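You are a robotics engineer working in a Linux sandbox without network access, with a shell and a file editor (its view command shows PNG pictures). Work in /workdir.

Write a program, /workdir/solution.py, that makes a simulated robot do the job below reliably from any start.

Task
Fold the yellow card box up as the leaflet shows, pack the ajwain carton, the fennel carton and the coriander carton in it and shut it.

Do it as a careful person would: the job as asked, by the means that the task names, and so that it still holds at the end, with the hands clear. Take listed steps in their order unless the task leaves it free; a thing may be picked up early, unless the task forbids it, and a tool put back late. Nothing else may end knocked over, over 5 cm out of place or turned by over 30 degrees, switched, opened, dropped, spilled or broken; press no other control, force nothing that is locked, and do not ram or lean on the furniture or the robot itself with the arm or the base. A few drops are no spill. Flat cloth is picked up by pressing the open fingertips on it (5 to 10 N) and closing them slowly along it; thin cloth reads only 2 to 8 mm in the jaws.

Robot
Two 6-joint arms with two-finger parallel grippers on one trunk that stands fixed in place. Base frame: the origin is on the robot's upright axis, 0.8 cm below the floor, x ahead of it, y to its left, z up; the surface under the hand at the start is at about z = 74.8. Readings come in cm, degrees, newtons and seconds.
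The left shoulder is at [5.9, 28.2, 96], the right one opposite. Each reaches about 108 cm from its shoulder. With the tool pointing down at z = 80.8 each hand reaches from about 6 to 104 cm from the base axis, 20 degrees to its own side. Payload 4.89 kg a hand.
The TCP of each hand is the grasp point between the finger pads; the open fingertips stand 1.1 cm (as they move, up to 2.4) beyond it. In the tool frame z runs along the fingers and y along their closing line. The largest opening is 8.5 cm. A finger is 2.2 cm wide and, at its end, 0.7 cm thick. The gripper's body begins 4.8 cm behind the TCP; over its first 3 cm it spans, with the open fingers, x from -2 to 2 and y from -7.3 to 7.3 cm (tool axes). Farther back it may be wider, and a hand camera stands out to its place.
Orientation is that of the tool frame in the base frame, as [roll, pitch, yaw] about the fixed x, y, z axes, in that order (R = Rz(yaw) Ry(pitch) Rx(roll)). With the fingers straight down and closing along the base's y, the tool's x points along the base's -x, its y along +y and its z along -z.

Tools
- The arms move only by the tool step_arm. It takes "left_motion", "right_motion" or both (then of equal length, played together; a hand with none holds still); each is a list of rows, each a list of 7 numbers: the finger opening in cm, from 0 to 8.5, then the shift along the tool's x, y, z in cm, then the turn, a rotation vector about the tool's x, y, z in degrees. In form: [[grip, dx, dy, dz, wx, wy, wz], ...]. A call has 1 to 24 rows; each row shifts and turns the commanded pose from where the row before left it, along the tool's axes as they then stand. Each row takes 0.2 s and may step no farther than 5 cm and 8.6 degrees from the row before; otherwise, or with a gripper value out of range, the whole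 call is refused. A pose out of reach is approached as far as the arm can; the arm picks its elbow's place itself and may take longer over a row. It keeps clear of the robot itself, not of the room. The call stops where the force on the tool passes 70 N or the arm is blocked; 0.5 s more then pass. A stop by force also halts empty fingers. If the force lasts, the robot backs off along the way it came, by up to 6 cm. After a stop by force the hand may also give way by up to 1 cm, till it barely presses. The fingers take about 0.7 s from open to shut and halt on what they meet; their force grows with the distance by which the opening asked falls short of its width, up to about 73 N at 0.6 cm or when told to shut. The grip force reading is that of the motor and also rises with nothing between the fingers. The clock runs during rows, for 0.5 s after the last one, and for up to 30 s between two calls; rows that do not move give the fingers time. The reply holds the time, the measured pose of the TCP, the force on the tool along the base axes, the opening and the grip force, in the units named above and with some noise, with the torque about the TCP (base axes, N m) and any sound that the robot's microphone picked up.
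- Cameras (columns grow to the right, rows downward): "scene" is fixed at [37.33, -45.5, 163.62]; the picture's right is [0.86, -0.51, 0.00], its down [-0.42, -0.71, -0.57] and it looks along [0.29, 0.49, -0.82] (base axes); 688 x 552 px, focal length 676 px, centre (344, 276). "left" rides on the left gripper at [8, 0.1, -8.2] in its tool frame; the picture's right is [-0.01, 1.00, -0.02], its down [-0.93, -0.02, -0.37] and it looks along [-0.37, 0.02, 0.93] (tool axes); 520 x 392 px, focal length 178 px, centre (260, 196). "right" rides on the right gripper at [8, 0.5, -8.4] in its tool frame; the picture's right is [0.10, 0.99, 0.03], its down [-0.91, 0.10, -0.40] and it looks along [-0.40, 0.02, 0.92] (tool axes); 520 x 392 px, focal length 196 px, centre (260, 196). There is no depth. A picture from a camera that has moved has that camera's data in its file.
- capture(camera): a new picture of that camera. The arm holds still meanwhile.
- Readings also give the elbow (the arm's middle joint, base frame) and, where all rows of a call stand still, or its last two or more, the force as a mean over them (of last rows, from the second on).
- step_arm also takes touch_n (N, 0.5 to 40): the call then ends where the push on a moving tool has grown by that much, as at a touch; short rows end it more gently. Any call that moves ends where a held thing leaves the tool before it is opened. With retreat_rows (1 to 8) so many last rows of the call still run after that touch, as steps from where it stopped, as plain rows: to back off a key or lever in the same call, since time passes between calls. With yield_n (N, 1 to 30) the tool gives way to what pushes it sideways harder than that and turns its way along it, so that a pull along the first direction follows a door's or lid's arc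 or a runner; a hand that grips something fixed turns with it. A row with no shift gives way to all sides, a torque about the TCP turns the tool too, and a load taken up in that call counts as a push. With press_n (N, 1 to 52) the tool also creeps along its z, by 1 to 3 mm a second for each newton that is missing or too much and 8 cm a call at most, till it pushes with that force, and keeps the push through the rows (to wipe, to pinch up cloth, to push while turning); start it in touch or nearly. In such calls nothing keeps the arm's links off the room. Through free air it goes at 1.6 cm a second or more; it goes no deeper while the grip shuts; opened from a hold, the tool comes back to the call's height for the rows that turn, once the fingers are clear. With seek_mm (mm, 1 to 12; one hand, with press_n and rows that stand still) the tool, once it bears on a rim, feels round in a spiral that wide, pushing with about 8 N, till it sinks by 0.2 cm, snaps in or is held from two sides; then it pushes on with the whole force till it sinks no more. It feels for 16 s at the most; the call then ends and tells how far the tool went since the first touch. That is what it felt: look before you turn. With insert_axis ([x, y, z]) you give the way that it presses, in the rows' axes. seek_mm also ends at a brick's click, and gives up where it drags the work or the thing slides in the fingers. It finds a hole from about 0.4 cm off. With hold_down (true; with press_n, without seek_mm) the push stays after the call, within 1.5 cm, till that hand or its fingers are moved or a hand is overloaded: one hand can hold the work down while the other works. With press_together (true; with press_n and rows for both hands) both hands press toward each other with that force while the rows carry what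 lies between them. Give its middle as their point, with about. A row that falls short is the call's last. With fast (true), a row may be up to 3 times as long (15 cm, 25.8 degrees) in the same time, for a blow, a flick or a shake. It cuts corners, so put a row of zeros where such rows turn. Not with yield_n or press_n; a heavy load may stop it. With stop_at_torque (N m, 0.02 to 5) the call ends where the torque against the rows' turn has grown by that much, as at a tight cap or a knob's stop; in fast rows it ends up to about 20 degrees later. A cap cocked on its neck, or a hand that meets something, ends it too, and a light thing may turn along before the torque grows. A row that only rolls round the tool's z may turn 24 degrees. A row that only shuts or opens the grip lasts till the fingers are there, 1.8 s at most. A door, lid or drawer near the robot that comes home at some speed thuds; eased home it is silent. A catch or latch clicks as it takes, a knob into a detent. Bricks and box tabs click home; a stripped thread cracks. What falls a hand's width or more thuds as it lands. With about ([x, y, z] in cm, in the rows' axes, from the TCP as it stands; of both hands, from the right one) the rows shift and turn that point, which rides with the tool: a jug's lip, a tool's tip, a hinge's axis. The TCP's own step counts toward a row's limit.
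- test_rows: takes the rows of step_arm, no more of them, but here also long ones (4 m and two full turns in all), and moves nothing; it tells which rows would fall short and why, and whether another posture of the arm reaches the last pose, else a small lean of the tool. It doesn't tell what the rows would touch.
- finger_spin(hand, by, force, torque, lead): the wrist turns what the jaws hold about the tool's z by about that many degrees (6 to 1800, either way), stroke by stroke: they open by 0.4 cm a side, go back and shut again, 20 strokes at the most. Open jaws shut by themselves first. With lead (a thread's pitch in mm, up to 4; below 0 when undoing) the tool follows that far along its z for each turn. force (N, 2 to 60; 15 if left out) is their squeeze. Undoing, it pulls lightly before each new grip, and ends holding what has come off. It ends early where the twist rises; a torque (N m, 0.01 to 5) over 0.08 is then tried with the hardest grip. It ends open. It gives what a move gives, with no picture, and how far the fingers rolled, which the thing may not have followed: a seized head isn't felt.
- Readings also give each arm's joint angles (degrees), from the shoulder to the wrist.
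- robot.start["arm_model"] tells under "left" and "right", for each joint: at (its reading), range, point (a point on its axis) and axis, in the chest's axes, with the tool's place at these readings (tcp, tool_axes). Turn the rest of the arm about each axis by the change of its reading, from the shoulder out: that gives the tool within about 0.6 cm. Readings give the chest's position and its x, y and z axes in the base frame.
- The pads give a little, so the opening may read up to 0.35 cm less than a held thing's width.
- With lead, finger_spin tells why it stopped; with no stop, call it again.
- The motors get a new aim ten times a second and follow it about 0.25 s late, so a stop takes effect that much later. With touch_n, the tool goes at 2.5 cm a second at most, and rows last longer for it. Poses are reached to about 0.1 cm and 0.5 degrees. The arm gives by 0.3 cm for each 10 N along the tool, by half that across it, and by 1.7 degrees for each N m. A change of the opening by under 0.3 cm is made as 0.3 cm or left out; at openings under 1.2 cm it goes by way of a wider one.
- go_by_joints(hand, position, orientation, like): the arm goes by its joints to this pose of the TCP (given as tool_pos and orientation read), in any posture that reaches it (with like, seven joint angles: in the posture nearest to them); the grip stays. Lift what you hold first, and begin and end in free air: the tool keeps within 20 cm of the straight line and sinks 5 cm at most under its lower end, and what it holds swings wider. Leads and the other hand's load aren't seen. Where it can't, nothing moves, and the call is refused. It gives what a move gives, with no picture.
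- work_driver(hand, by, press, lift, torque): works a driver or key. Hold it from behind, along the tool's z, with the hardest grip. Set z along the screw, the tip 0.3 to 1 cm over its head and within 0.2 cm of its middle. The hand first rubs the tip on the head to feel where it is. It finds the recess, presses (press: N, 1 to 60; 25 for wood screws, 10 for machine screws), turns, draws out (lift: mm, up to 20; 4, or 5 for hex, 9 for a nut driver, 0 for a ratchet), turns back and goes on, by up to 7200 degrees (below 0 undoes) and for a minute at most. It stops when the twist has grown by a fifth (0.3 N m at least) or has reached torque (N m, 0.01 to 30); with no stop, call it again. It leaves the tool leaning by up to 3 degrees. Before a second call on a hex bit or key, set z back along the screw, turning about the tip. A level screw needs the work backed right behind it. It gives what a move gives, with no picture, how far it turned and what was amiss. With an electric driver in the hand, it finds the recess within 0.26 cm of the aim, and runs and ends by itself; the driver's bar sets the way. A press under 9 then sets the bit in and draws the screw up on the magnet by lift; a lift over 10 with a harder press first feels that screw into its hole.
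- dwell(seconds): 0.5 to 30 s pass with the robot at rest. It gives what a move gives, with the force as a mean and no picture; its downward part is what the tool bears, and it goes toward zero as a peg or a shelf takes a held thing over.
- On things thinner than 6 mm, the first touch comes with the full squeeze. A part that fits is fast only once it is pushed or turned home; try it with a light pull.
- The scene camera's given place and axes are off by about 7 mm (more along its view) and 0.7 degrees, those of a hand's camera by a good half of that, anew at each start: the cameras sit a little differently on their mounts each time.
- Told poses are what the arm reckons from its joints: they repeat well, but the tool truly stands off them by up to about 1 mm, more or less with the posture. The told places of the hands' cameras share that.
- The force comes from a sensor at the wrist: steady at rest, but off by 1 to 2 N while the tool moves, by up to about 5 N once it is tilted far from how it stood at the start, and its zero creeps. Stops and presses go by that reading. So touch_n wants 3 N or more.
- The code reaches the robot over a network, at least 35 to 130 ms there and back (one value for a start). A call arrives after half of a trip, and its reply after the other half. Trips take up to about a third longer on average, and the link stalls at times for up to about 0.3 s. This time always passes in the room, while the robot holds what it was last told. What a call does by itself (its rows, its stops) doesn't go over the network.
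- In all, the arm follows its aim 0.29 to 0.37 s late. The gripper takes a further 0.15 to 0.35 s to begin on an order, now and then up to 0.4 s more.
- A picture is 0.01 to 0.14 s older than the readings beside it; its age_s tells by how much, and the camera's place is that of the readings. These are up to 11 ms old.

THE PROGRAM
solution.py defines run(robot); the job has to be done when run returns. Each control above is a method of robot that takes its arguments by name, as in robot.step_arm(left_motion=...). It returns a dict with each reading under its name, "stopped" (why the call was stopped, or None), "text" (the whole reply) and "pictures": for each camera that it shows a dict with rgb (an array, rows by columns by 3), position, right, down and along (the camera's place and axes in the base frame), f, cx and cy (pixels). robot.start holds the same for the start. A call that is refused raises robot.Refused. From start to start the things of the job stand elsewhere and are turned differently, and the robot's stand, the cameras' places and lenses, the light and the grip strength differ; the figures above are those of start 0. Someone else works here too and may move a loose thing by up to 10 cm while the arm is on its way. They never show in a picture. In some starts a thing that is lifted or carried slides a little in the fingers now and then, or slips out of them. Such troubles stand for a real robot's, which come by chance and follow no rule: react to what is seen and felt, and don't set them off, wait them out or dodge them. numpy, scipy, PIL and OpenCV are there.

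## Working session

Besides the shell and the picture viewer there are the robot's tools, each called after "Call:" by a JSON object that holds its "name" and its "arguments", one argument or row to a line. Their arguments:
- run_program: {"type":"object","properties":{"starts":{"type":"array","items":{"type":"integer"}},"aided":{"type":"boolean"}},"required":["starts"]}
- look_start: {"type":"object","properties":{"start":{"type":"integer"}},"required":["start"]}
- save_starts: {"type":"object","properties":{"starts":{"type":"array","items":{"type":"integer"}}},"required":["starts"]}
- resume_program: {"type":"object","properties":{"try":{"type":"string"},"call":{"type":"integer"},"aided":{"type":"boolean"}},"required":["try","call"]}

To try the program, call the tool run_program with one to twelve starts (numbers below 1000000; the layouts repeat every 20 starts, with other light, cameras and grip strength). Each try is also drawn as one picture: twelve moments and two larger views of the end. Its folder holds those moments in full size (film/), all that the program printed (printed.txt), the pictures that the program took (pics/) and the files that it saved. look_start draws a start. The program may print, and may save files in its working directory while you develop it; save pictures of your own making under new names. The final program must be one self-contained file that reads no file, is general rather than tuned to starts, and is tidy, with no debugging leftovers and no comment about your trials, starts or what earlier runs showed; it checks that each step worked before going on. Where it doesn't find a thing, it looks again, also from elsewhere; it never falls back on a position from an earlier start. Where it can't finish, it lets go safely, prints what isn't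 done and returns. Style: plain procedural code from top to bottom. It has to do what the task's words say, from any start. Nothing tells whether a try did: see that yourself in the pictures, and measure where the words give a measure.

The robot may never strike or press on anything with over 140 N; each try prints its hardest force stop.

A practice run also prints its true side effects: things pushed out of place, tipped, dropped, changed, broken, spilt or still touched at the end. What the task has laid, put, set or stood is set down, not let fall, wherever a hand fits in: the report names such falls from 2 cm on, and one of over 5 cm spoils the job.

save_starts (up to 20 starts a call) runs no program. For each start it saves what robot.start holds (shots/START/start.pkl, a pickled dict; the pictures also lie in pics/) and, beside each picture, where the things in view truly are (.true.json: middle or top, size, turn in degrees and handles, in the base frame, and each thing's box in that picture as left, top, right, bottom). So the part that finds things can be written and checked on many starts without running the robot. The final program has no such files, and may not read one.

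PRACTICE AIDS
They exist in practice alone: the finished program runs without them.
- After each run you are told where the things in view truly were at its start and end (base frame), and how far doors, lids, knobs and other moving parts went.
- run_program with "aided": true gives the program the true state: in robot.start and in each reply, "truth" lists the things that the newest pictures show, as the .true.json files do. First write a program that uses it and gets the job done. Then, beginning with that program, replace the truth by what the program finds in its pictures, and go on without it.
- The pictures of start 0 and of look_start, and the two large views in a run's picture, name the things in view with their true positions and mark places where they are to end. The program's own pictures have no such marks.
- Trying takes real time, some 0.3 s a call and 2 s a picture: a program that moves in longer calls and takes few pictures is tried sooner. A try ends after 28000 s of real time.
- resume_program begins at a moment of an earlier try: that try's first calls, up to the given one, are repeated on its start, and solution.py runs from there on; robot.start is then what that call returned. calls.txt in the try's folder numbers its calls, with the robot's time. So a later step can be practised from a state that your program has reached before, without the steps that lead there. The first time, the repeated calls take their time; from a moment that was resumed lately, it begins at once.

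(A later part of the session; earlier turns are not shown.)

Call:
{"name": "run_program", "arguments": {
  "starts": [109,122,123,127,128,130,131,132,134,135,136,137],
  "aided": true
}}

```text
start 109: the program ran to its end; ended at 686 s after 381 calls; force stops 0; side effects: none; picture: runs/074_start109/film.png
truly, at the start (base frame, cm): yellow card box middle [74.2, 10.8, 73.7], turned -10.0 degrees; ajwain carton middle [58.4, -15.4, 74.6], turned -170.0 degrees; yellow card box inside top [74.2, 11.0, 73.9], turned -10.0 degrees; fennel carton middle [83.8, -26.9, 74.6], turned -15.0 degrees; coriander carton middle [66.8, -30.4, 74.6], turned 61.0 degrees; yellow card box left side middle [62.8, 12.8, 73.7], turned to 0.0 degrees (shut 90.0, open 0.0); yellow card box left back ear middle [64.8, 23.7, 73.7], turned to 0.0 degrees (shut 90.0, open 0.0); yellow card box left front ear middle [60.9, 1.8, 73.7], turned to -0.0 degrees (shut 90.0, open 0.0); yellow card box back wall middle [76.1, 21.7, 73.7], turned to -0.0 degrees (shut 90.0, open 0.0); yellow card box left lid wing middle [67.6, 34.3, 73.7], turned to 0.0 degrees (shut 90.0, open 0.0); yellow card box front wall middle [72.3, -0.1, 73.7], turned to -0.0 degrees (shut 90.0, open 0.0); yellow card box wall top middle [71.8, -2.8, 73.7], turned to -0.0 degrees (shut 90.0, open 0.0); yellow card box lid middle [78.0, 32.1, 73.7], turned to 0.0 degrees (shut 90.0, open 0.0); yellow card box inner wall middle [71.3, -5.4, 73.7], turned to 0.0 degrees (shut 90.0, open 0.0); yellow card box right side middle [85.6, 8.8, 73.7], turned to 0.0 degrees (shut 90.0, open 0.0); yellow card box right back ear middle [87.5, 19.6, 73.7], turned to 0.0 degrees (shut 90.0, open 0.0)
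truly, at the end (base frame, cm): yellow card box middle [70.4, -0.6, 73.7], turned 7.0 degrees; yellow card box wall top middle [71.5, -8.9, 78.5], turned to 92.7 degrees (shut 90.0, open 0.0); yellow card box front wall middle [71.6, -9.2, 76.1], turned to 89.4 degrees (shut 90.0, open 0.0); yellow card box lid flap middle [71.4, -8.0, 77.2], turned to 88.6 degrees (shut 90.0, open 0.0); yellow card box back wall middle [69.3, 8.1, 76.1], turned to 87.1 degrees (shut 90.0, open 0.0)
truly, parts that move: yellow card box left side turns from 90 (shut) to 0 (open) degrees: 0 at the start, 0 to 136.5 on the way, 89.5 at the end; yellow card box left back ear turns from 90 (shut) to 0 (open) degrees: 0 at the start, -4.1 to 138.7 on the way, 89.4 at the end; yellow card box left front ear turns from 90 (shut) to 0 (open) degrees: -0 at the start, -4.1 to 137.1 on the way, 89.6 at the end; yellow card box back wall turns from 90 (shut) to 0 (open) degrees: -0 at the start, -0.2 to 90.5 on the way, 87.1 at the end; yellow card box left lid wing turns from 90 (shut) to 0 (open) degrees: 0 at the start, -0.1 to 151 on the way, 88.7 at the end; yellow card box front wall turns from 90 (shut) to 0 (open) degrees: -0 at the start, -0 to 96.1 on the way, 89.4 at the end; yellow card box wall top turns from 90 (shut) to 0 (open) degrees: -0 at the start, -0 to 98.6 on the way, 92.7 at the end; yellow card box lid turns from 90 (shut) to 0 (open) degrees: 0 at the start, -1.5 to 90.4 on the way, 90.4 at the end
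The box is folded, packed and shut.

start 122: the program ran to its end; ended at 746 s after 412 calls; force stops 0; side effects: none; picture: runs/074_start122/film.png
truly, at the start (base frame, cm): yellow card box middle [67.1, 8.4, 74.1], turned 5.0 degrees; ajwain carton middle [85.9, -13.4, 75.1], turned -97.0 degrees; yellow card box inside top [67.0, 8.5, 74.3], turned 5.0 degrees; fennel carton middle [56.3, -16.0, 75.1], turned -95.0 degrees; coriander carton middle [71.3, -16.1, 75.1], turned -121.0 degrees; yellow card box left lid wing middle [54.8, 29.4, 74.1], turned to 0.0 degrees (shut 90.0, open 0.0); yellow card box left back ear middle [54.7, 18.5, 74.1], turned to 0.0 degrees (shut 90.0, open 0.0); yellow card box lid middle [65.4, 29.9, 74.1], turned to 0.0 degrees (shut 90.0, open 0.0); yellow card box back wall middle [66.2, 19.4, 74.1], turned to -0.0 degrees (shut 90.0, open 0.0); yellow card box lid flap middle [64.6, 40.0, 74.1], turned to 0.0 degrees (shut 90.0, open 0.0); yellow card box left side middle [55.5, 7.5, 74.1], turned to 0.0 degrees (shut 90.0, open 0.0); yellow card box right lid wing middle [75.9, 31.1, 74.1], turned to 0.0 degrees (shut 90.0, open 0.0); yellow card box right back ear middle [77.7, 20.3, 74.1], turned to 0.0 degrees (shut 90.0, open 0.0); yellow card box left front ear middle [56.4, -3.7, 74.1], turned to -0.0 degrees (shut 90.0, open 0.0); yellow card box inner wall middle [68.4, -8.1, 74.1], turned to 0.0 degrees (shut 90.0, open 0.0); yellow card box wall top middle [68.1, -5.4, 74.1], turned to -0.0 degrees (shut 90.0, open 0.0)
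truly, at the end (base frame, cm): yellow card box back wall middle [66.1, 19.3, 76.5], turned to 87.3 degrees (shut 90.0, open 0.0); yellow card box lid middle [66.5, 11.2, 78.9], turned to 92.4 degrees (shut 90.0, open 0.0); yellow card box left lid wing middle [57.9, 10.4, 77.1], turned to 89.8 degrees (shut 90.0, open 0.0); yellow card box left side middle [57.5, 10.0, 76.5], turned to 90.1 degrees (shut 90.0, open 0.0); yellow card box right side middle [75.7, 11.1, 76.5], turned to 89.4 degrees (shut 90.0, open 0.0)
truly, parts that move: yellow card box left lid wing turns from 90 (shut) to 0 (open) degrees: 0 at the start, 0 to 151.9 on the way, 89.8 at the end; yellow card box left back ear turns from 90 (shut) to 0 (open) degrees: 0 at the start, -2.6 to 136.4 on the way, 89.4 at the end; yellow card box lid turns from 90 (shut) to 0 (open) degrees: 0 at the start, -1.8 to 92.4 on the way, 92.4 at the end; yellow card box back wall turns from 90 (shut) to 0 (open) degrees: -0 at the start, -0.2 to 90.5 on the way, 87.3 at the end; yellow card box lid flap turns from 90 (shut) to 0 (open) degrees: 0 at the start, -31.5 to 107.4 on the way, 87.2 at the end; yellow card box left side turns from 90 (shut) to 0 (open) degrees: 0 at the start, 0 to 135.7 on the way, 90.1 at the end; yellow card box right lid wing turns from 90 (shut) to 0 (open) degrees: 0 at the start, 0 to 151.9 on the way, 89.1 at the end; yellow card box right back ear turns from 90 (shut) to 0 (open) degrees: 0 at the start, -1.5 to 136.2 on the way, 89.4 at the end
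The box is folded, packed and shut.

start 123: the program ran to its end; ended at 699 s after 390 calls; force stops 0; side effects: none; picture: runs/074_start123/film.png
truly, at the start (base frame, cm): yellow card box middle [75.7, 17.5, 74.8], turned 4.0 degrees; ajwain carton middle [57.1, -14.6, 75.8], turned 77.0 degrees; yellow card box inside top [75.7, 17.6, 75.0], turned 4.0 degrees; fennel carton middle [68.4, -11.8, 75.8], turned -6.0 degrees; coriander carton middle [90.4, -15.9, 75.8], turned -146.0 degrees; yellow card box left back ear middle [63.5, 27.8, 74.8], turned to 0.0 degrees (shut 90.0, open 0.0); yellow card box back wall middle [75.0, 28.5, 74.8], turned to -0.0 degrees (shut 90.0, open 0.0); yellow card box left lid wing middle [63.8, 38.7, 74.8], turned to 0.0 degrees (shut 90.0, open 0.0); yellow card box lid middle [74.4, 39.1, 74.8], turned to 0.0 degrees (shut 90.0, open 0.0); yellow card box left side middle [64.2, 16.8, 74.8], turned to 0.0 degrees (shut 90.0, open 0.0); yellow card box right back ear middle [86.6, 29.2, 74.8], turned to 0.0 degrees (shut 90.0, open 0.0); yellow card box right lid wing middle [84.9, 40.0, 74.8], turned to 0.0 degrees (shut 90.0, open 0.0); yellow card box lid flap middle [73.8, 49.1, 74.8], turned to 0.0 degrees (shut 90.0, open 0.0); yellow card box right side middle [87.3, 18.2, 74.8], turned to 0.0 degrees (shut 90.0, open 0.0); yellow card box left front ear middle [64.9, 5.5, 74.8], turned to -0.0 degrees (shut 90.0, open 0.0); yellow card box front wall middle [76.4, 6.4, 74.8], turned to -0.0 degrees (shut 90.0, open 0.0)
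truly, at the end (base frame, cm): yellow card box back wall middle [70.7, 13.6, 77.2], turned to 87.4 degrees (shut 90.0, open 0.0); yellow card box lid middle [72.1, 5.7, 79.6], turned to 92.8 degrees (shut 90.0, open 0.0)
truly, parts that move: yellow card box left back ear turns from 90 (shut) to 0 (open) degrees: 0 at the start, -1.6 to 137 on the way, 89.4 at the end; yellow card box back wall turns from 90 (shut) to 0 (open) degrees: -0 at the start, -0.6 to 90.5 on the way, 87.4 at the end; yellow card box left lid wing turns from 90 (shut) to 0 (open) degrees: 0 at the start, -0.6 to 151.7 on the way, 89.3 at the end; yellow card box lid turns from 90 (shut) to 0 (open) degrees: 0 at the start, -2.7 to 92.8 on the way, 92.8 at the end; yellow card box left side turns from 90 (shut) to 0 (open) degrees: 0 at the start, 0 to 135.1 on the way, 89.9 at the end; yellow card box right back ear turns from 90 (shut) to 0 (open) degrees: 0 at the start, 0 to 137.2 on the way, 89.4 at the end; yellow card box right lid wing turns from 90 (shut) to 0 (open) degrees: 0 at the start, 0 to 152 on the way, 89.6 at the end; yellow card box lid flap turns from 90 (shut) to 0 (open) degrees: 0 at the start, -33 to 107.1 on the way, 86.8 at the end
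The box is folded, packed and shut.

start 127: the program ran to its end; ended at 603 s after 312 calls; force stops 0; side effects: none; picture: runs/074_start127/film.png
truly, at the start (base frame, cm): yellow card box middle [68.3, 8.0, 74.8], turned -17.0 degrees; ajwain carton middle [50.0, -15.7, 75.7], turned -168.0 degrees; yellow card box inside top [68.4, 8.2, 74.9], turned -17.0 degrees; fennel carton middle [57.3, -42.6, 75.7], turned -62.0 degrees; coriander carton middle [64.8, -33.4, 75.7], turned -177.0 degrees; yellow card box left side middle [57.3, 11.4, 74.8], turned to 0.0 degrees (shut 90.0, open 0.0); yellow card box left front ear middle [54.0, 0.7, 74.8], turned to -0.0 degrees (shut 90.0, open 0.0); yellow card box left back ear middle [60.5, 22.0, 74.8], turned to 0.0 degrees (shut 90.0, open 0.0); yellow card box front wall middle [65.1, -2.6, 74.8], turned to -0.0 degrees (shut 90.0, open 0.0); yellow card box wall top middle [64.3, -5.2, 74.8], turned to -0.0 degrees (shut 90.0, open 0.0); yellow card box back wall middle [71.6, 18.6, 74.8], turned to -0.0 degrees (shut 90.0, open 0.0); yellow card box inner wall middle [63.5, -7.8, 74.8], turned to 0.0 degrees (shut 90.0, open 0.0); yellow card box right side middle [79.4, 4.6, 74.8], turned to 0.0 degrees (shut 90.0, open 0.0); yellow card box left lid wing middle [64.7, 32.1, 74.8], turned to 0.0 degrees (shut 90.0, open 0.0); yellow card box right front ear middle [76.1, -6.1, 74.8], turned to -0.0 degrees (shut 90.0, open 0.0); yellow card box lid middle [74.7, 28.7, 74.8], turned to 0.0 degrees (shut 90.0, open 0.0)
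truly, at the end (base frame, cm): yellow card box back wall middle [66.2, 18.7, 77.2], turned to 87.3 degrees (shut 90.0, open 0.0); yellow card box lid middle [66.5, 10.7, 79.6], turned to 92.7 degrees (shut 90.0, open 0.0); yellow card box left lid wing middle [57.8, 10.0, 77.7], turned to 89.2 degrees (shut 90.0, open 0.0); yellow card box left side middle [57.4, 9.5, 77.2], turned to 89.9 degrees (shut 90.0, open 0.0); yellow card box right side middle [75.6, 10.3, 77.2], turned to 91.0 degrees (shut 90.0, open 0.0)
truly, parts that move: yellow card box left side turns from 90 (shut) to 0 (open) degrees: 0 at the start, 0 to 135.7 on the way, 89.9 at the end; yellow card box left front ear turns from 90 (shut) to 0 (open) degrees: -0 at the start, -2.6 to 137.1 on the way, 89.6 at the end; yellow card box left back ear turns from 90 (shut) to 0 (open) degrees: 0 at the start, -2.5 to 136.6 on the way, 89.4 at the end; yellow card box front wall turns from 90 (shut) to 0 (open) degrees: -0 at the start, -0 to 96.3 on the way, 89.4 at the end; yellow card box wall top turns from 90 (shut) to 0 (open) degrees: -0 at the start, -0 to 98.5 on the way, 88.9 at the end; yellow card box back wall turns from 90 (shut) to 0 (open) degrees: -0 at the start, -0.1 to 90.5 on the way, 87.3 at the end; yellow card box inner wall turns from 90 (shut) to 0 (open) degrees: 0 at the start, 0 to 106.5 on the way, 90.2 at the end; yellow card box right side turns from 90 (shut) to 0 (open) degrees: 0 at the start, 0 to 135.5 on the way, 91 at the end
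The box is folded, packed and shut.

start 128: the program ran to its end; ended at 737 s after 409 calls; force stops 0; side effects: none; picture: runs/074_start128/film.png
truly, at the start (base frame, cm): yellow card box middle [57.6, 18.3, 73.7], turned 58.0 degrees; ajwain carton middle [72.4, -4.1, 74.8], turned 128.0 degrees; yellow card box inside top [57.5, 18.4, 73.9], turned 58.0 degrees; fennel carton middle [55.9, -20.1, 74.8], turned -97.0 degrees; coriander carton middle [58.6, -6.3, 74.8], turned -120.0 degrees; yellow card box right side middle [63.7, 28.1, 73.7], turned to 0.0 degrees (shut 90.0, open 0.0); yellow card box right back ear middle [54.3, 33.9, 73.7], turned to 0.0 degrees (shut 90.0, open 0.0); yellow card box right front ear middle [73.3, 22.2, 73.7], turned to -0.0 degrees (shut 90.0, open 0.0); leaflet middle [93.5, 34.9, 86.8], turned -89.0 degrees; yellow card box back wall middle [48.2, 24.1, 73.7], turned to -0.0 degrees (shut 90.0, open 0.0); yellow card box front wall middle [67.1, 12.5, 73.7], turned to -0.0 degrees (shut 90.0, open 0.0); yellow card box right lid wing middle [44.5, 38.8, 73.7], turned to 0.0 degrees (shut 90.0, open 0.0); yellow card box wall top middle [69.4, 11.0, 73.7], turned to -0.0 degrees (shut 90.0, open 0.0); yellow card box inner wall middle [71.7, 9.6, 73.7], turned to -0.0 degrees (shut 90.0, open 0.0); yellow card box lid middle [39.2, 29.6, 73.7], turned to -0.0 degrees (shut 90.0, open 0.0); yellow card box left side middle [51.6, 8.4, 73.7], turned to 0.0 degrees (shut 90.0, open 0.0)
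truly, at the end (base frame, cm): yellow card box back wall middle [58.5, 31.1, 76.1], turned to 87.3 degrees (shut 90.0, open 0.0); yellow card box lid middle [59.5, 23.1, 78.5], turned to 92.7 degrees (shut 90.0, open 0.0); yellow card box left lid wing middle [50.8, 21.7, 76.7], turned to 88.1 degrees (shut 90.0, open 0.0); yellow card box right side middle [68.6, 23.5, 76.1], turned to 91.5 degrees (shut 90.0, open 0.0); yellow card box left side middle [50.5, 21.2, 76.1], turned to 89.8 degrees (shut 90.0, open 0.0); yellow card box wall top middle [60.6, 14.1, 78.5], turned to 88.3 degrees (shut 90.0, open 0.0); yellow card box inner wall middle [60.6, 14.4, 76.2], turned to 90.9 degrees (shut 90.0, open 0.0); yellow card box front wall middle [60.7, 13.7, 76.1], turned to 89.4 degrees (shut 90.0, open 0.0); leaflet middle [93.5, 34.9, 86.8], turned -89.0 degrees
truly, parts that move: yellow card box right side turns from 90 (shut) to 0 (open) degrees: 0 at the start, 0 to 135.3 on the way, 91.5 at the end; yellow card box right back ear turns from 90 (shut) to 0 (open) degrees: 0 at the start, -1.9 to 136.7 on the way, 89.5 at the end; yellow card box right front ear turns from 90 (shut) to 0 (open) degrees: -0 at the start, -1.9 to 136.1 on the way, 89.6 at the end; yellow card box back wall turns from 90 (shut) to 0 (open) degrees: -0 at the start, -0.2 to 90.5 on the way, 87.3 at the end; yellow card box front wall turns from 90 (shut) to 0 (open) degrees: -0 at the start, -0.2 to 97.2 on the way, 89.4 at the end; yellow card box right lid wing turns from 90 (shut) to 0 (open) degrees: 0 at the start, -0.1 to 152.3 on the way, 89 at the end; yellow card box wall top turns from 90 (shut) to 0 (open) degrees: -0 at the start, -0 to 97.9 on the way, 88.3 at the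 end; yellow card box inner wall turns from 90 (shut) to 0 (open) degrees: -0 at the start, -0 to 109.3 on the way, 90.9 at the end
The box is folded, packed and shut.

start 130: the program ran to its end; ended at 748 s after 433 calls; force stops 0; side effects: none; picture: runs/074_start130/film.png
truly, at the start (base frame, cm): yellow card box middle [77.3, 27.3, 74.4], turned 5.0 degrees; ajwain carton middle [86.0, -2.8, 75.4], turned -112.0 degrees; yellow card box inside top [77.3, 27.5, 74.6], turned 5.0 degrees; fennel carton middle [72.5, -0.8, 75.4], turned -70.0 degrees; coriander carton middle [61.7, -5.0, 75.4], turned -107.0 degrees; yellow card box left back ear middle [64.8, 37.3, 74.4], turned to 0.0 degrees (shut 90.0, open 0.0); yellow card box left lid wing middle [64.9, 48.3, 74.4], turned to 0.0 degrees (shut 90.0, open 0.0); yellow card box back wall middle [76.3, 38.4, 74.4], turned to -0.0 degrees (shut 90.0, open 0.0); yellow card box lid middle [75.4, 48.9, 74.4], turned to 0.0 degrees (shut 90.0, open 0.0); yellow card box left side middle [65.7, 26.3, 74.4], turned to 0.0 degrees (shut 90.0, open 0.0); yellow card box lid flap middle [74.6, 58.9, 74.4], turned to 0.0 degrees (shut 90.0, open 0.0); yellow card box right lid wing middle [85.9, 50.1, 74.4], turned to 0.0 degrees (shut 90.0, open 0.0); yellow card box right back ear middle [87.8, 39.3, 74.4], turned to 0.0 degrees (shut 90.0, open 0.0); yellow card box left front ear middle [66.7, 15.1, 74.4], turned to -0.0 degrees (shut 90.0, open 0.0); yellow card box right side middle [88.8, 28.3, 74.4], turned to 0.0 degrees (shut 90.0, open 0.0); yellow card box front wall middle [78.2, 16.3, 74.4], turned to -0.0 degrees (shut 90.0, open 0.0)
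truly, at the end (base frame, cm): yellow card box back wall middle [66.6, 20.7, 76.9], turned to 87.3 degrees (shut 90.0, open 0.0); yellow card box lid middle [67.3, 12.7, 79.2], turned to 92.6 degrees (shut 90.0, open 0.0); yellow card box left lid wing middle [58.6, 11.6, 77.4], turned to 88.9 degrees (shut 90.0, open 0.0); yellow card box left side middle [58.2, 11.2, 76.9], turned to 89.8 degrees (shut 90.0, open 0.0); yellow card box right side middle [76.4, 12.8, 76.9], turned to 91.0 degrees (shut 90.0, open 0.0); yellow card box wall top middle [68.1, 3.7, 79.3], turned to 88.9 degrees (shut 90.0, open 0.0)
truly, parts that move: yellow card box left back ear turns from 90 (shut) to 0 (open) degrees: 0 at the start, -3.6 to 137.2 on the way, 89.4 at the end; yellow card box left lid wing turns from 90 (shut) to 0 (open) degrees: 0 at the start, -0.2 to 151.8 on the way, 88.9 at the end; yellow card box back wall turns from 90 (shut) to 0 (open) degrees: -0 at the start, -0.1 to 90.5 on the way, 87.3 at the end; yellow card box lid turns from 90 (shut) to 0 (open) degrees: 0 at the start, -1.7 to 92.6 on the way, 92.6 at the end; yellow card box left side turns from 90 (shut) to 0 (open) degrees: 0 at the start, 0 to 136.2 on the way, 89.8 at the end; yellow card box lid flap turns from 90 (shut) to 0 (open) degrees: 0 at the start, -32.8 to 107.3 on the way, 87 at the end; yellow card box right lid wing turns from 90 (shut) to 0 (open) degrees: 0 at the start, 0 to 152 on the way, 89 at the end; yellow card box right back ear turns from 90 (shut) to 0 (open) degrees: 0 at the start, -1.9 to 136.6 on the way, 89.5 at the end
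The box is folded, packed and shut.

start 131: the program ran to its end; ended at 1033 s after 622 calls; force stops 0; side effects: none; picture: runs/074_start131/film.png
truly, at the start (base frame, cm): yellow card box middle [60.5, 13.1, 74.9], turned -177.0 degrees; ajwain carton middle [77.3, -26.3, 76.0], turned 26.0 degrees; yellow card box inside top [60.5, 12.9, 75.1], turned -177.0 degrees; fennel carton middle [56.8, -31.1, 76.0], turned -112.0 degrees; coriander carton middle [41.3, -34.1, 76.0], turned -66.0 degrees; yellow card box right side middle [48.9, 12.4, 74.9], turned to 0.0 degrees (shut 90.0, open 0.0); yellow card box back wall middle [61.2, 2.0, 74.9], turned to -0.0 degrees (shut 90.0, open 0.0); yellow card box right back ear middle [49.6, 1.4, 74.9], turned to 0.0 degrees (shut 90.0, open 0.0); yellow card box front wall middle [59.8, 24.1, 74.9], turned to -0.0 degrees (shut 90.0, open 0.0); yellow card box right front ear middle [48.3, 23.6, 74.9], turned to -0.0 degrees (shut 90.0, open 0.0); yellow card box left side middle [72.0, 13.8, 74.9], turned to 0.0 degrees (shut 90.0, open 0.0); yellow card box wall top middle [59.7, 26.8, 74.9], turned to -0.0 degrees (shut 90.0, open 0.0); yellow card box left back ear middle [72.7, 2.8, 74.9], turned to 0.0 degrees (shut 90.0, open 0.0); yellow card box lid middle [61.8, -8.5, 74.9], turned to 0.0 degrees (shut 90.0, open 0.0); yellow card box inner wall middle [59.5, 29.5, 74.9], turned to 0.0 degrees (shut 90.0, open 0.0); yellow card box right lid wing middle [51.3, -9.5, 74.9], turned to 0.0 degrees (shut 90.0, open 0.0)
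truly, at the end (base frame, cm): yellow card box back wall middle [56.6, 28.9, 77.3], turned to 87.2 degrees (shut 90.0, open 0.0); yellow card box lid middle [57.1, 20.9, 79.9], turned to 91.8 degrees (shut 90.0, open 0.0); yellow card box right side middle [66.2, 20.7, 77.3], turned to 91.0 degrees (shut 90.0, open 0.0); yellow card box left lid wing middle [48.4, 20.0, 78.0], turned to 87.9 degrees (shut 90.0, open 0.0); yellow card box left side middle [48.0, 19.6, 77.3], turned to 90.0 degrees (shut 90.0, open 0.0); yellow card box wall top middle [57.6, 11.8, 79.7], turned to 88.5 degrees (shut 90.0, open 0.0); yellow card box lid flap middle [57.6, 12.7, 78.0], turned to 87.6 degrees (shut 90.0, open 0.0); yellow card box front wall middle [57.7, 11.5, 77.3], turned to 89.4 degrees (shut 90.0, open 0.0)
truly, parts that move: yellow card box right side turns from 90 (shut) to 0 (open) degrees: 0 at the start, 0 to 135.7 on the way, 91 at the end; yellow card box back wall turns from 90 (shut) to 0 (open) degrees: -0 at the start, -0.2 to 90.5 on the way, 87.2 at the end; yellow card box right back ear turns from 90 (shut) to 0 (open) degrees: 0 at the start, -2.6 to 138.7 on the way, 89.5 at the end; yellow card box front wall turns from 90 (shut) to 0 (open) degrees: -0 at the start, -0.3 to 96.5 on the way, 89.4 at the end; yellow card box right front ear turns from 90 (shut) to 0 (open) degrees: -0 at the start, -2.6 to 137.1 on the way, 89.6 at the end; yellow card box left side turns from 90 (shut) to 0 (open) degrees: 0 at the start, -0.5 to 136.8 on the way, 90 at the end; yellow card box wall top turns from 90 (shut) to 0 (open) degrees: -0 at the start, -0 to 98.3 on the way, 88.5 at the end; yellow card box left back ear turns from 90 (shut) to 0 (open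) degrees: 0 at the start, -4.8 to 137 on the way, 89.4 at the end
The box is folded, packed and shut.

start 132: the program ran to its end; ended at 617 s after 329 calls; force stops 0; side effects: none; picture: runs/074_start132/film.png
truly, at the start (base frame, cm): yellow card box middle [68.6, 8.8, 74.0], turned -5.0 degrees; ajwain carton middle [50.8, -30.3, 74.9], turned -144.0 degrees; yellow card box inside top [68.6, 8.9, 74.2], turned -5.0 degrees; fennel carton middle [51.0, -12.5, 74.9], turned -44.0 degrees; coriander carton middle [61.8, -19.7, 74.9], turned -142.0 degrees; yellow card box left back ear middle [58.1, 20.8, 74.0], turned to 0.0 degrees (shut 90.0, open 0.0); yellow card box left side middle [57.1, 9.8, 74.0], turned to 0.0 degrees (shut 90.0, open 0.0); yellow card box left lid wing middle [60.2, 31.6, 74.0], turned to 0.0 degrees (shut 90.0, open 0.0); yellow card box back wall middle [69.6, 19.8, 74.0], turned to -0.0 degrees (shut 90.0, open 0.0); yellow card box left front ear middle [56.0, -1.4, 74.0], turned to -0.0 degrees (shut 90.0, open 0.0); yellow card box lid middle [70.6, 30.3, 74.0], turned to 0.0 degrees (shut 90.0, open 0.0); yellow card box front wall middle [67.6, -2.3, 74.0], turned to -0.0 degrees (shut 90.0, open 0.0); yellow card box wall top middle [67.3, -5.0, 74.0], turned to -0.0 degrees (shut 90.0, open 0.0); yellow card box right back ear middle [81.1, 18.6, 74.0], turned to 0.0 degrees (shut 90.0, open 0.0); yellow card box right side middle [80.1, 7.7, 74.0], turned to 0.0 degrees (shut 90.0, open 0.0); yellow card box inner wall middle [67.0, -7.7, 74.0], turned to 0.0 degrees (shut 90.0, open 0.0)
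truly, at the end (base frame, cm): yellow card box back wall middle [65.9, 19.0, 76.5], turned to 87.3 degrees (shut 90.0, open 0.0); yellow card box lid middle [66.6, 10.9, 78.9], turned to 92.4 degrees (shut 90.0, open 0.0); yellow card box left lid wing middle [57.9, 10.0, 77.0], turned to 88.5 degrees (shut 90.0, open 0.0); yellow card box left side middle [57.5, 9.5, 76.5], turned to 89.9 degrees (shut 90.0, open 0.0); yellow card box right side middle [75.7, 10.9, 76.5], turned to 89.9 degrees (shut 90.0, open 0.0)
truly, parts that move: yellow card box left back ear turns from 90 (shut) to 0 (open) degrees: 0 at the start, -3.7 to 138 on the way, 89.4 at the end; yellow card box left side turns from 90 (shut) to 0 (open) degrees: 0 at the start, 0 to 136.3 on the way, 89.9 at the end; yellow card box left lid wing turns from 90 (shut) to 0 (open) degrees: 0 at the start, -0.2 to 150.2 on the way, 88.5 at the end; yellow card box back wall turns from 90 (shut) to 0 (open) degrees: -0 at the start, -0 to 90.5 on the way, 87.3 at the end; yellow card box left front ear turns from 90 (shut) to 0 (open) degrees: -0 at the start, -3.7 to 136.5 on the way, 89.6 at the end; yellow card box lid turns from 90 (shut) to 0 (open) degrees: 0 at the start, -1.3 to 92.4 on the way, 92.4 at the end; yellow card box front wall turns from 90 (shut) to 0 (open) degrees: -0 at the start, -0 to 96 on the way, 89.4 at the end; yellow card box wall top turns from 90 (shut) to 0 (open) degrees: -0 at the start, -0.1 to 98.5 on the way, 88.6 at the end
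The box is folded, packed and shut.

start 134: the program ran to its end; ended at 722 s after 383 calls; force stops 0; side effects: none; picture: runs/074_start134/film.png
truly, at the start (base frame, cm): yellow card box middle [64.7, 20.2, 74.1], turned -127.0 degrees; ajwain carton middle [79.7, -25.7, 75.1], turned -37.0 degrees; yellow card box inside top [64.9, 20.1, 74.3], turned -127.0 degrees; fennel carton middle [74.8, -17.5, 75.1], turned -168.0 degrees; coriander carton middle [92.5, -23.7, 75.1], turned 90.0 degrees; yellow card box left side middle [71.6, 29.5, 74.1], turned to 0.0 degrees (shut 90.0, open 0.0); yellow card box front wall middle [55.8, 26.8, 74.1], turned to -0.0 degrees (shut 90.0, open 0.0); yellow card box left front ear middle [62.6, 36.2, 74.1], turned to -0.0 degrees (shut 90.0, open 0.0); yellow card box wall top middle [53.7, 28.5, 74.1], turned to -0.0 degrees (shut 90.0, open 0.0); yellow card box back wall middle [73.6, 13.6, 74.1], turned to -0.0 degrees (shut 90.0, open 0.0); yellow card box left back ear middle [80.5, 22.9, 74.1], turned to 0.0 degrees (shut 90.0, open 0.0); yellow card box inner wall middle [51.5, 30.1, 74.1], turned to 0.0 degrees (shut 90.0, open 0.0); yellow card box right side middle [57.9, 10.9, 74.1], turned to 0.0 degrees (shut 90.0, open 0.0); yellow card box right front ear middle [48.8, 17.7, 74.1], turned to -0.0 degrees (shut 90.0, open 0.0); yellow card box right back ear middle [66.7, 4.4, 74.1], turned to 0.0 degrees (shut 90.0, open 0.0); yellow card box lid middle [82.1, 7.4, 74.1], turned to 0.0 degrees (shut 90.0, open 0.0)
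truly, at the end (base frame, cm): yellow card box inside top [67.1, 12.7, 74.3], turned 4.0 degrees; yellow card box back wall middle [66.5, 21.3, 76.6], turned to 87.4 degrees (shut 90.0, open 0.0); yellow card box lid middle [67.0, 13.3, 78.8], turned to 93.6 degrees (shut 90.0, open 0.0); yellow card box left lid wing middle [58.3, 12.4, 76.9], turned to 88.8 degrees (shut 90.0, open 0.0); yellow card box left side middle [58.0, 12.0, 76.6], turned to 89.7 degrees (shut 90.0, open 0.0); yellow card box right side middle [76.2, 13.2, 76.6], turned to 91.5 degrees (shut 90.0, open 0.0); yellow card box wall top middle [67.7, 4.2, 79.0], turned to 87.5 degrees (shut 90.0, open 0.0)
truly, parts that move: yellow card box left side turns from 90 (shut) to 0 (open) degrees: 0 at the start, 0 to 136.6 on the way, 89.7 at the end; yellow card box front wall turns from 90 (shut) to 0 (open) degrees: -0 at the start, -0 to 96.2 on the way, 89.4 at the end; yellow card box left front ear turns from 90 (shut) to 0 (open) degrees: -0 at the start, -4.3 to 137 on the way, 89.6 at the end; yellow card box wall top turns from 90 (shut) to 0 (open) degrees: -0 at the start, -0 to 98.7 on the way, 87.5 at the end; yellow card box back wall turns from 90 (shut) to 0 (open) degrees: -0 at the start, -0.5 to 90.5 on the way, 87.4 at the end; yellow card box left back ear turns from 90 (shut) to 0 (open) degrees: 0 at the start, -4.3 to 138.5 on the way, 89.4 at the end; yellow card box inner wall turns from 90 (shut) to 0 (open) degrees: 0 at the start, 0 to 119 on the way, 91.6 at the end; yellow card box right side turns from 90 (shut) to 0 (open) degrees: 0 at the start, 0 to 136.2 on the way, 91.5 at the end
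The box is folded, packed and shut.

start 135: the program ran to its end; ended at 618 s after 325 calls; force stops 0; side effects: none; picture: runs/074_start135/film.png
truly, at the start (base frame, cm): yellow card box middle [68.0, 23.0, 74.9], turned 36.0 degrees; ajwain carton middle [88.5, -13.2, 75.8], turned -62.0 degrees; yellow card box inside top [67.9, 23.2, 75.0], turned 36.0 degrees; fennel carton middle [73.6, -10.9, 75.8], turned -6.0 degrees; coriander carton middle [75.3, -29.3, 75.8], turned 58.0 degrees; yellow card box left back ear middle [52.2, 25.2, 74.9], turned to 0.0 degrees (shut 90.0, open 0.0); yellow card box left side middle [58.7, 16.2, 74.9], turned to 0.0 degrees (shut 90.0, open 0.0); yellow card box back wall middle [61.5, 32.0, 74.9], turned to -0.0 degrees (shut 90.0, open 0.0); yellow card box left front ear middle [65.3, 7.1, 74.9], turned to -0.0 degrees (shut 90.0, open 0.0); yellow card box left lid wing middle [46.6, 34.6, 74.9], turned to 0.0 degrees (shut 90.0, open 0.0); yellow card box lid middle [55.3, 40.5, 74.9], turned to 0.0 degrees (shut 90.0, open 0.0); yellow card box front wall middle [74.5, 14.1, 74.9], turned to -0.0 degrees (shut 90.0, open 0.0); yellow card box wall top middle [76.1, 11.8, 74.9], turned to -0.0 degrees (shut 90.0, open 0.0); yellow card box inner wall middle [77.7, 9.7, 74.9], turned to 0.0 degrees (shut 90.0, open 0.0); yellow card box right back ear middle [70.9, 38.7, 74.9], turned to 0.0 degrees (shut 90.0, open 0.0); yellow card box right side middle [77.4, 29.8, 74.9], turned to 0.0 degrees (shut 90.0, open 0.0)
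truly, at the end (base frame, cm): yellow card box back wall middle [62.3, 23.9, 77.3], turned to 87.4 degrees (shut 90.0, open 0.0); yellow card box lid middle [62.6, 15.8, 79.6], turned to 93.0 degrees (shut 90.0, open 0.0); yellow card box left lid wing middle [53.9, 15.3, 77.8], turned to 89.3 degrees (shut 90.0, open 0.0); yellow card box left side middle [53.5, 14.8, 77.3], turned to 89.6 degrees (shut 90.0, open 0.0); yellow card box right side middle [71.8, 15.4, 77.3], turned to 90.4 degrees (shut 90.0, open 0.0); yellow card box wall top middle [62.9, 6.8, 79.7], turned to 83.5 degrees (shut 90.0, open 0.0); yellow card box lid flap middle [62.9, 7.6, 77.6], turned to 86.6 degrees (shut 90.0, open 0.0); yellow card box inner wall middle [62.9, 7.2, 77.4], turned to 95.6 degrees (shut 90.0, open 0.0); yellow card box front wall middle [62.9, 6.4, 77.3], turned to 89.4 degrees (shut 90.0, open 0.0)
truly, parts that move: yellow card box left back ear turns from 90 (shut) to 0 (open) degrees: 0 at the start, -2.1 to 138.3 on the way, 89.4 at the end; yellow card box left side turns from 90 (shut) to 0 (open) degrees: 0 at the start, 0 to 135.4 on the way, 89.6 at the end; yellow card box back wall turns from 90 (shut) to 0 (open) degrees: -0 at the start, -0.4 to 90.5 on the way, 87.4 at the end; yellow card box left front ear turns from 90 (shut) to 0 (open) degrees: -0 at the start, -2.1 to 136.7 on the way, 89.6 at the end; yellow card box left lid wing turns from 90 (shut) to 0 (open) degrees: 0 at the start, -0.5 to 151.3 on the way, 89.3 at the end; yellow card box lid turns from 90 (shut) to 0 (open) degrees: 0 at the start, -2.6 to 93 on the way, 93 at the end; yellow card box front wall turns from 90 (shut) to 0 (open) degrees: -0 at the start, -0 to 96.4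 on the way, 89.4 at the end; yellow card box wall top turns from 90 (shut) to 0 (open) degrees: -0 at the start, -0 to 98.7 on the way, 83.5 at the end
The box is folded, packed and shut.

start 136: the program ran to its end; ended at 723 s after 402 calls; force stops 0; side effects: none; picture: runs/074_start136/film.png
truly, at the start (base frame, cm): yellow card box middle [78.1, 31.7, 73.9], turned -5.0 degrees; ajwain carton middle [65.8, 4.2, 74.8], turned -170.0 degrees; yellow card box inside top [78.1, 31.9, 74.0], turned -5.0 degrees; fennel carton middle [74.6, -16.0, 74.8], turned 174.0 degrees; coriander carton middle [76.5, 0.6, 74.8], turned -79.0 degrees; yellow card box left side middle [66.6, 32.7, 73.9], turned to 0.0 degrees (shut 90.0, open 0.0); yellow card box left back ear middle [67.6, 43.7, 73.9], turned to 0.0 degrees (shut 90.0, open 0.0); yellow card box left front ear middle [65.6, 21.5, 73.9], turned to -0.0 degrees (shut 90.0, open 0.0); yellow card box left lid wing middle [69.5, 54.5, 73.9], turned to 0.0 degrees (shut 90.0, open 0.0); yellow card box back wall middle [79.1, 42.7, 73.9], turned to -0.0 degrees (shut 90.0, open 0.0); yellow card box front wall middle [77.1, 20.7, 73.9], turned to -0.0 degrees (shut 90.0, open 0.0); yellow card box wall top middle [76.9, 17.9, 73.9], turned to -0.0 degrees (shut 90.0, open 0.0); yellow card box lid middle [80.0, 53.3, 73.9], turned to 0.0 degrees (shut 90.0, open 0.0); yellow card box inner wall middle [76.7, 15.3, 73.9], turned to 0.0 degrees (shut 90.0, open 0.0)
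truly, at the end (base frame, cm): yellow card box back wall middle [68.4, 20.2, 76.3], turned to 87.3 degrees (shut 90.0, open 0.0); yellow card box lid middle [69.5, 12.3, 78.8], turned to 91.7 degrees (shut 90.0, open 0.0); yellow card box left lid wing middle [60.9, 10.8, 77.0], turned to 89.4 degrees (shut 90.0, open 0.0); yellow card box left side middle [60.5, 10.3, 76.3], turned to 89.7 degrees (shut 90.0, open 0.0); yellow card box right side middle [78.6, 12.7, 76.3], turned to 90.6 degrees (shut 90.0, open 0.0)
truly, parts that move: yellow card box left side turns from 90 (shut) to 0 (open) degrees: 0 at the start, 0 to 136.8 on the way, 89.7 at the end; yellow card box left back ear turns from 90 (shut) to 0 (open) degrees: 0 at the start, -4.8 to 136.4 on the way, 89.4 at the end; yellow card box left front ear turns from 90 (shut) to 0 (open) degrees: -0 at the start, -4.8 to 136.5 on the way, 89.6 at the end; yellow card box left lid wing turns from 90 (shut) to 0 (open) degrees: 0 at the start, -0.3 to 151.4 on the way, 89.4 at the end; yellow card box back wall turns from 90 (shut) to 0 (open) degrees: -0 at the start, -0.3 to 90.5 on the way, 87.3 at the end; yellow card box front wall turns from 90 (shut) to 0 (open) degrees: -0 at the start, -0 to 95.8 on the way, 89.4 at the end; yellow card box wall top turns from 90 (shut) to 0 (open) degrees: -0 at the start, -0 to 98.5 on the way, 88.8 at the end; yellow card box lid turns from 90 (shut) to 0 (open) degrees: 0 at the start, -4.2 to 91.7 on the way, 91.7 at the end
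The box is folded, packed and shut.

start 137: the program ran to its end; ended at 629 s after 331 calls; force stops 0; side effects: none; picture: runs/074_start137/film.png
truly, at the start (base frame, cm): yellow card box middle [72.4, -8.7, 73.7], turned -8.0 degrees; ajwain carton middle [61.3, -45.5, 74.6], turned 78.0 degrees; yellow card box inside top [72.4, -8.5, 73.8], turned -8.0 degrees; fennel carton middle [51.1, -30.0, 74.6], turned 80.0 degrees; coriander carton middle [50.8, -45.6, 74.6], turned 51.0 degrees; yellow card box left back ear middle [62.6, 3.9, 73.7], turned to 0.0 degrees (shut 90.0, open 0.0); yellow card box left side middle [61.0, -7.0, 73.7], turned to 0.0 degrees (shut 90.0, open 0.0); yellow card box left lid wing middle [65.1, 14.6, 73.7], turned to 0.0 degrees (shut 90.0, open 0.0); yellow card box back wall middle [74.0, 2.3, 73.7], turned to -0.0 degrees (shut 90.0, open 0.0); yellow card box left front ear middle [59.3, -18.1, 73.7], turned to -0.0 degrees (shut 90.0, open 0.0); yellow card box lid middle [75.5, 12.7, 73.7], turned to 0.0 degrees (shut 90.0, open 0.0); yellow card box front wall middle [70.8, -19.6, 73.7], turned to -0.0 degrees (shut 90.0, open 0.0); yellow card box wall top middle [70.4, -22.4, 73.7], turned to -0.0 degrees (shut 90.0, open 0.0); yellow card box right back ear middle [85.4, 0.6, 73.7], turned to 0.0 degrees (shut 90.0, open 0.0); yellow card box inner wall middle [70.0, -25.0, 73.7], turned to 0.0 degrees (shut 90.0, open 0.0); yellow card box right side middle [83.8, -10.4, 73.7], turned to 0.0 degrees (shut 90.0, open 0.0)
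truly, at the end (base frame, cm): yellow card box back wall middle [70.0, 10.7, 76.1], turned to 87.3 degrees (shut 90.0, open 0.0); yellow card box wall top middle [72.3, -6.3, 78.5], turned to 89.1 degrees (shut 90.0, open 0.0)
truly, parts that move: yellow card box left back ear turns from 90 (shut) to 0 (open) degrees: 0 at the start, -1 to 138.5 on the way, 89.4 at the end; yellow card box left side turns from 90 (shut) to 0 (open) degrees: 0 at the start, 0 to 134.8 on the way, 89.9 at the end; yellow card box left lid wing turns from 90 (shut) to 0 (open) degrees: 0 at the start, 0 to 151.5 on the way, 89.4 at the end; yellow card box back wall turns from 90 (shut) to 0 (open) degrees: -0 at the start, -0.2 to 90.5 on the way, 87.3 at the end; yellow card box left front ear turns from 90 (shut) to 0 (open) degrees: -0 at the start, -1 to 136 on the way, 89.6 at the end; yellow card box lid turns from 90 (shut) to 0 (open) degrees: 0 at the start, -1.2 to 92.6 on the way, 92.6 at the end; yellow card box front wall turns from 90 (shut) to 0 (open) degrees: -0 at the start, -0 to 95.5 on the way, 89.4 at the end; yellow card box wall top turns from 90 (shut) to 0 (open) degrees: -0 at the start, -0 to 98.6 on the way, 89.1 at the end
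The box is folded, packed and shut.
```

```bash
cd /workdir; ./sm 74; for d in runs/074_*; do echo "${d##*_} $(sed -n '/== 9/,$p' $d/log.txt | grep -E ' (67|pushed|80|off|90) l|flap force' | sed -E 's/ (fw|wt|iw|fs|fW|ns|nbe|nW|fbe|ffe|nfe)=[0-9]+//g; s/^[0-9]+ //; s/ l [-0-9.]+ [-0-9.]+//; s/ g[0-9.]+//; s/\|.*//' | tr '\n' ';')"; done
```

```text
start109: == done t=676.5;
start122: == done t=736.3;
start123: == done t=689.6;
start127: == done t=592.9;
start128: == done t=727.2;
start130: == done t=739.1;
start131: == done t=1022.2;
start132: == done t=607.8;
start134: == done t=711.8;
start135: == done t=608.1;
start136: == done t=713.6;
start137: == done t=619.8;
start109 67 7.63 F-1,-0,2 bw=90 l=64 f=55 ;pushed 7.55 F-1,4,0 bw=88 l=70 f=106 ;  flap force 7.5;80 6.23 F-0,8,3 bw=86 l=82 f=110 ;off 6.07 F-1,1,0 f=91 ;90 5.27 F-0,-1,3 l=90 f=89 ;
start122 67 7.48 F0,-1,0 bw=90 l=63 f=55 ;pushed 7.42 F0,2,-1 bw=89 l=69 f=106 ;  flap force 6.9;80 6.24 F-0,2,4 bw=89 l=79 f=104 ;off 6.16 F0,0,2 f=94 ;90 5.08 F1,-1,2 l=92 f=88 ;
start123 67 7.51 F-0,-0,2 bw=90 l=64 f=54 ;pushed 7.42 F-0,3,0 bw=90 l=68 f=105 ;  flap force 7.8;80 6.31 F-1,3,7 bw=90 l=78 f=103 ;off 6.01 F0,0,2 bw=86 l=84 f=91 ;90 4.99 F-0,-0,2 l=93 ;
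start127 67 7.47 F1,-1,0 bw=90 l=65 f=56 ;pushed 7.39 F1,3,-2 bw=89 l=69 f=103 ;  flap force 7.7;80 6.29 F0,3,5 bw=90 l=78 f=102 ;off 6.09 F1,-0,2 bw=87 l=83 f=92 ;90 5.01 F1,-1,1 l=93 ;
start128 67 7.54 F-1,-0,3 bw=90 l=64 f=56 ;pushed 7.46 F-1,2,0 bw=85 l=73 f=106 ;  flap force 6.8;80 6.28 F-3,2,9 bw=86 l=82 f=106 ;off 6.12 F-2,2,6 f=91 ;90 5.04 F-1,-1,4 l=92 ;
start130 67 7.47 F-0,-1,4 bw=90 l=65 f=55 ;pushed 7.37 F-1,3,1 bw=85 l=73 f=105 ;  flap force 7.5;80 6.31 F-2,3,8 bw=86 l=82 f=104 ;off 6.13 F-0,2,5 f=91 ;90 5.08 F-1,-1,3 l=92 f=87 ;
start131 67 7.52 F-2,1,2 bw=90 l=64 f=54 ;pushed 7.46 F-1,3,-0 bw=85 l=73 f=107 ;  flap force 7.2;80 6.25 F-2,3,8 bw=86 l=82 f=105 ;off 6.06 F-1,3,4 f=91 ;90 5.17 F-1,0,4 l=91 f=88 ;
start132 67 7.51 F-1,2,2 bw=90 l=63 f=56 ;pushed 7.44 F-1,5,-0 bw=89 l=69 f=106 ;  flap force 6.8;80 6.32 F-2,6,6 bw=90 l=78 f=105 ;off 6.06 F-0,2,3 bw=86 l=84 f=91 ;90 5.08 F-0,2,2 l=92 f=87 ;
start134 67 7.35 F2,1,2 bw=90 l=66 f=54 ;pushed 7.28 F2,3,-1 bw=85 l=74 f=104 ;  flap force 6.8;80 6.20 F-1,4,8 bw=86 l=83 f=103 ;off 6.03 F1,4,4 f=91 ;90 4.97 F2,1,3 l=93 ;
start135 67 7.43 F1,-1,4 bw=90 l=65 f=55 ;pushed 7.35 F1,3,1 bw=87 l=71 f=104 ;  flap force 8.2;80 6.26 F-2,3,10 bw=87 l=81 f=102 ;off 6.13 F-1,2,6 f=93 ;90 5.03 F2,0,4 l=93 ;
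start136 67 7.55 F2,-0,2 bw=90 l=64 f=56 ;pushed 7.47 F2,3,-0 bw=89 l=69 f=111 ;  flap force 7.6;80 6.38 F2,5,8 bw=89 l=78 f=109 ;off 6.14 F1,0,2 l=82 f=93 ;90 5.15 F1,-1,2 l=92 f=88 ;
start137 67 7.57 F-1,2,0 bw=90 l=63 f=55 ;pushed 7.46 F-1,5,-2 bw=90 l=68 f=104 ;  flap force 6.7;80 6.41 F-0,4,7 bw=90 l=77 f=104 ;off 6.04 F-1,0,-1 bw=87 l=85 f=91 ;90 5.08 F-1,1,0 l=92 f=87 ;
```

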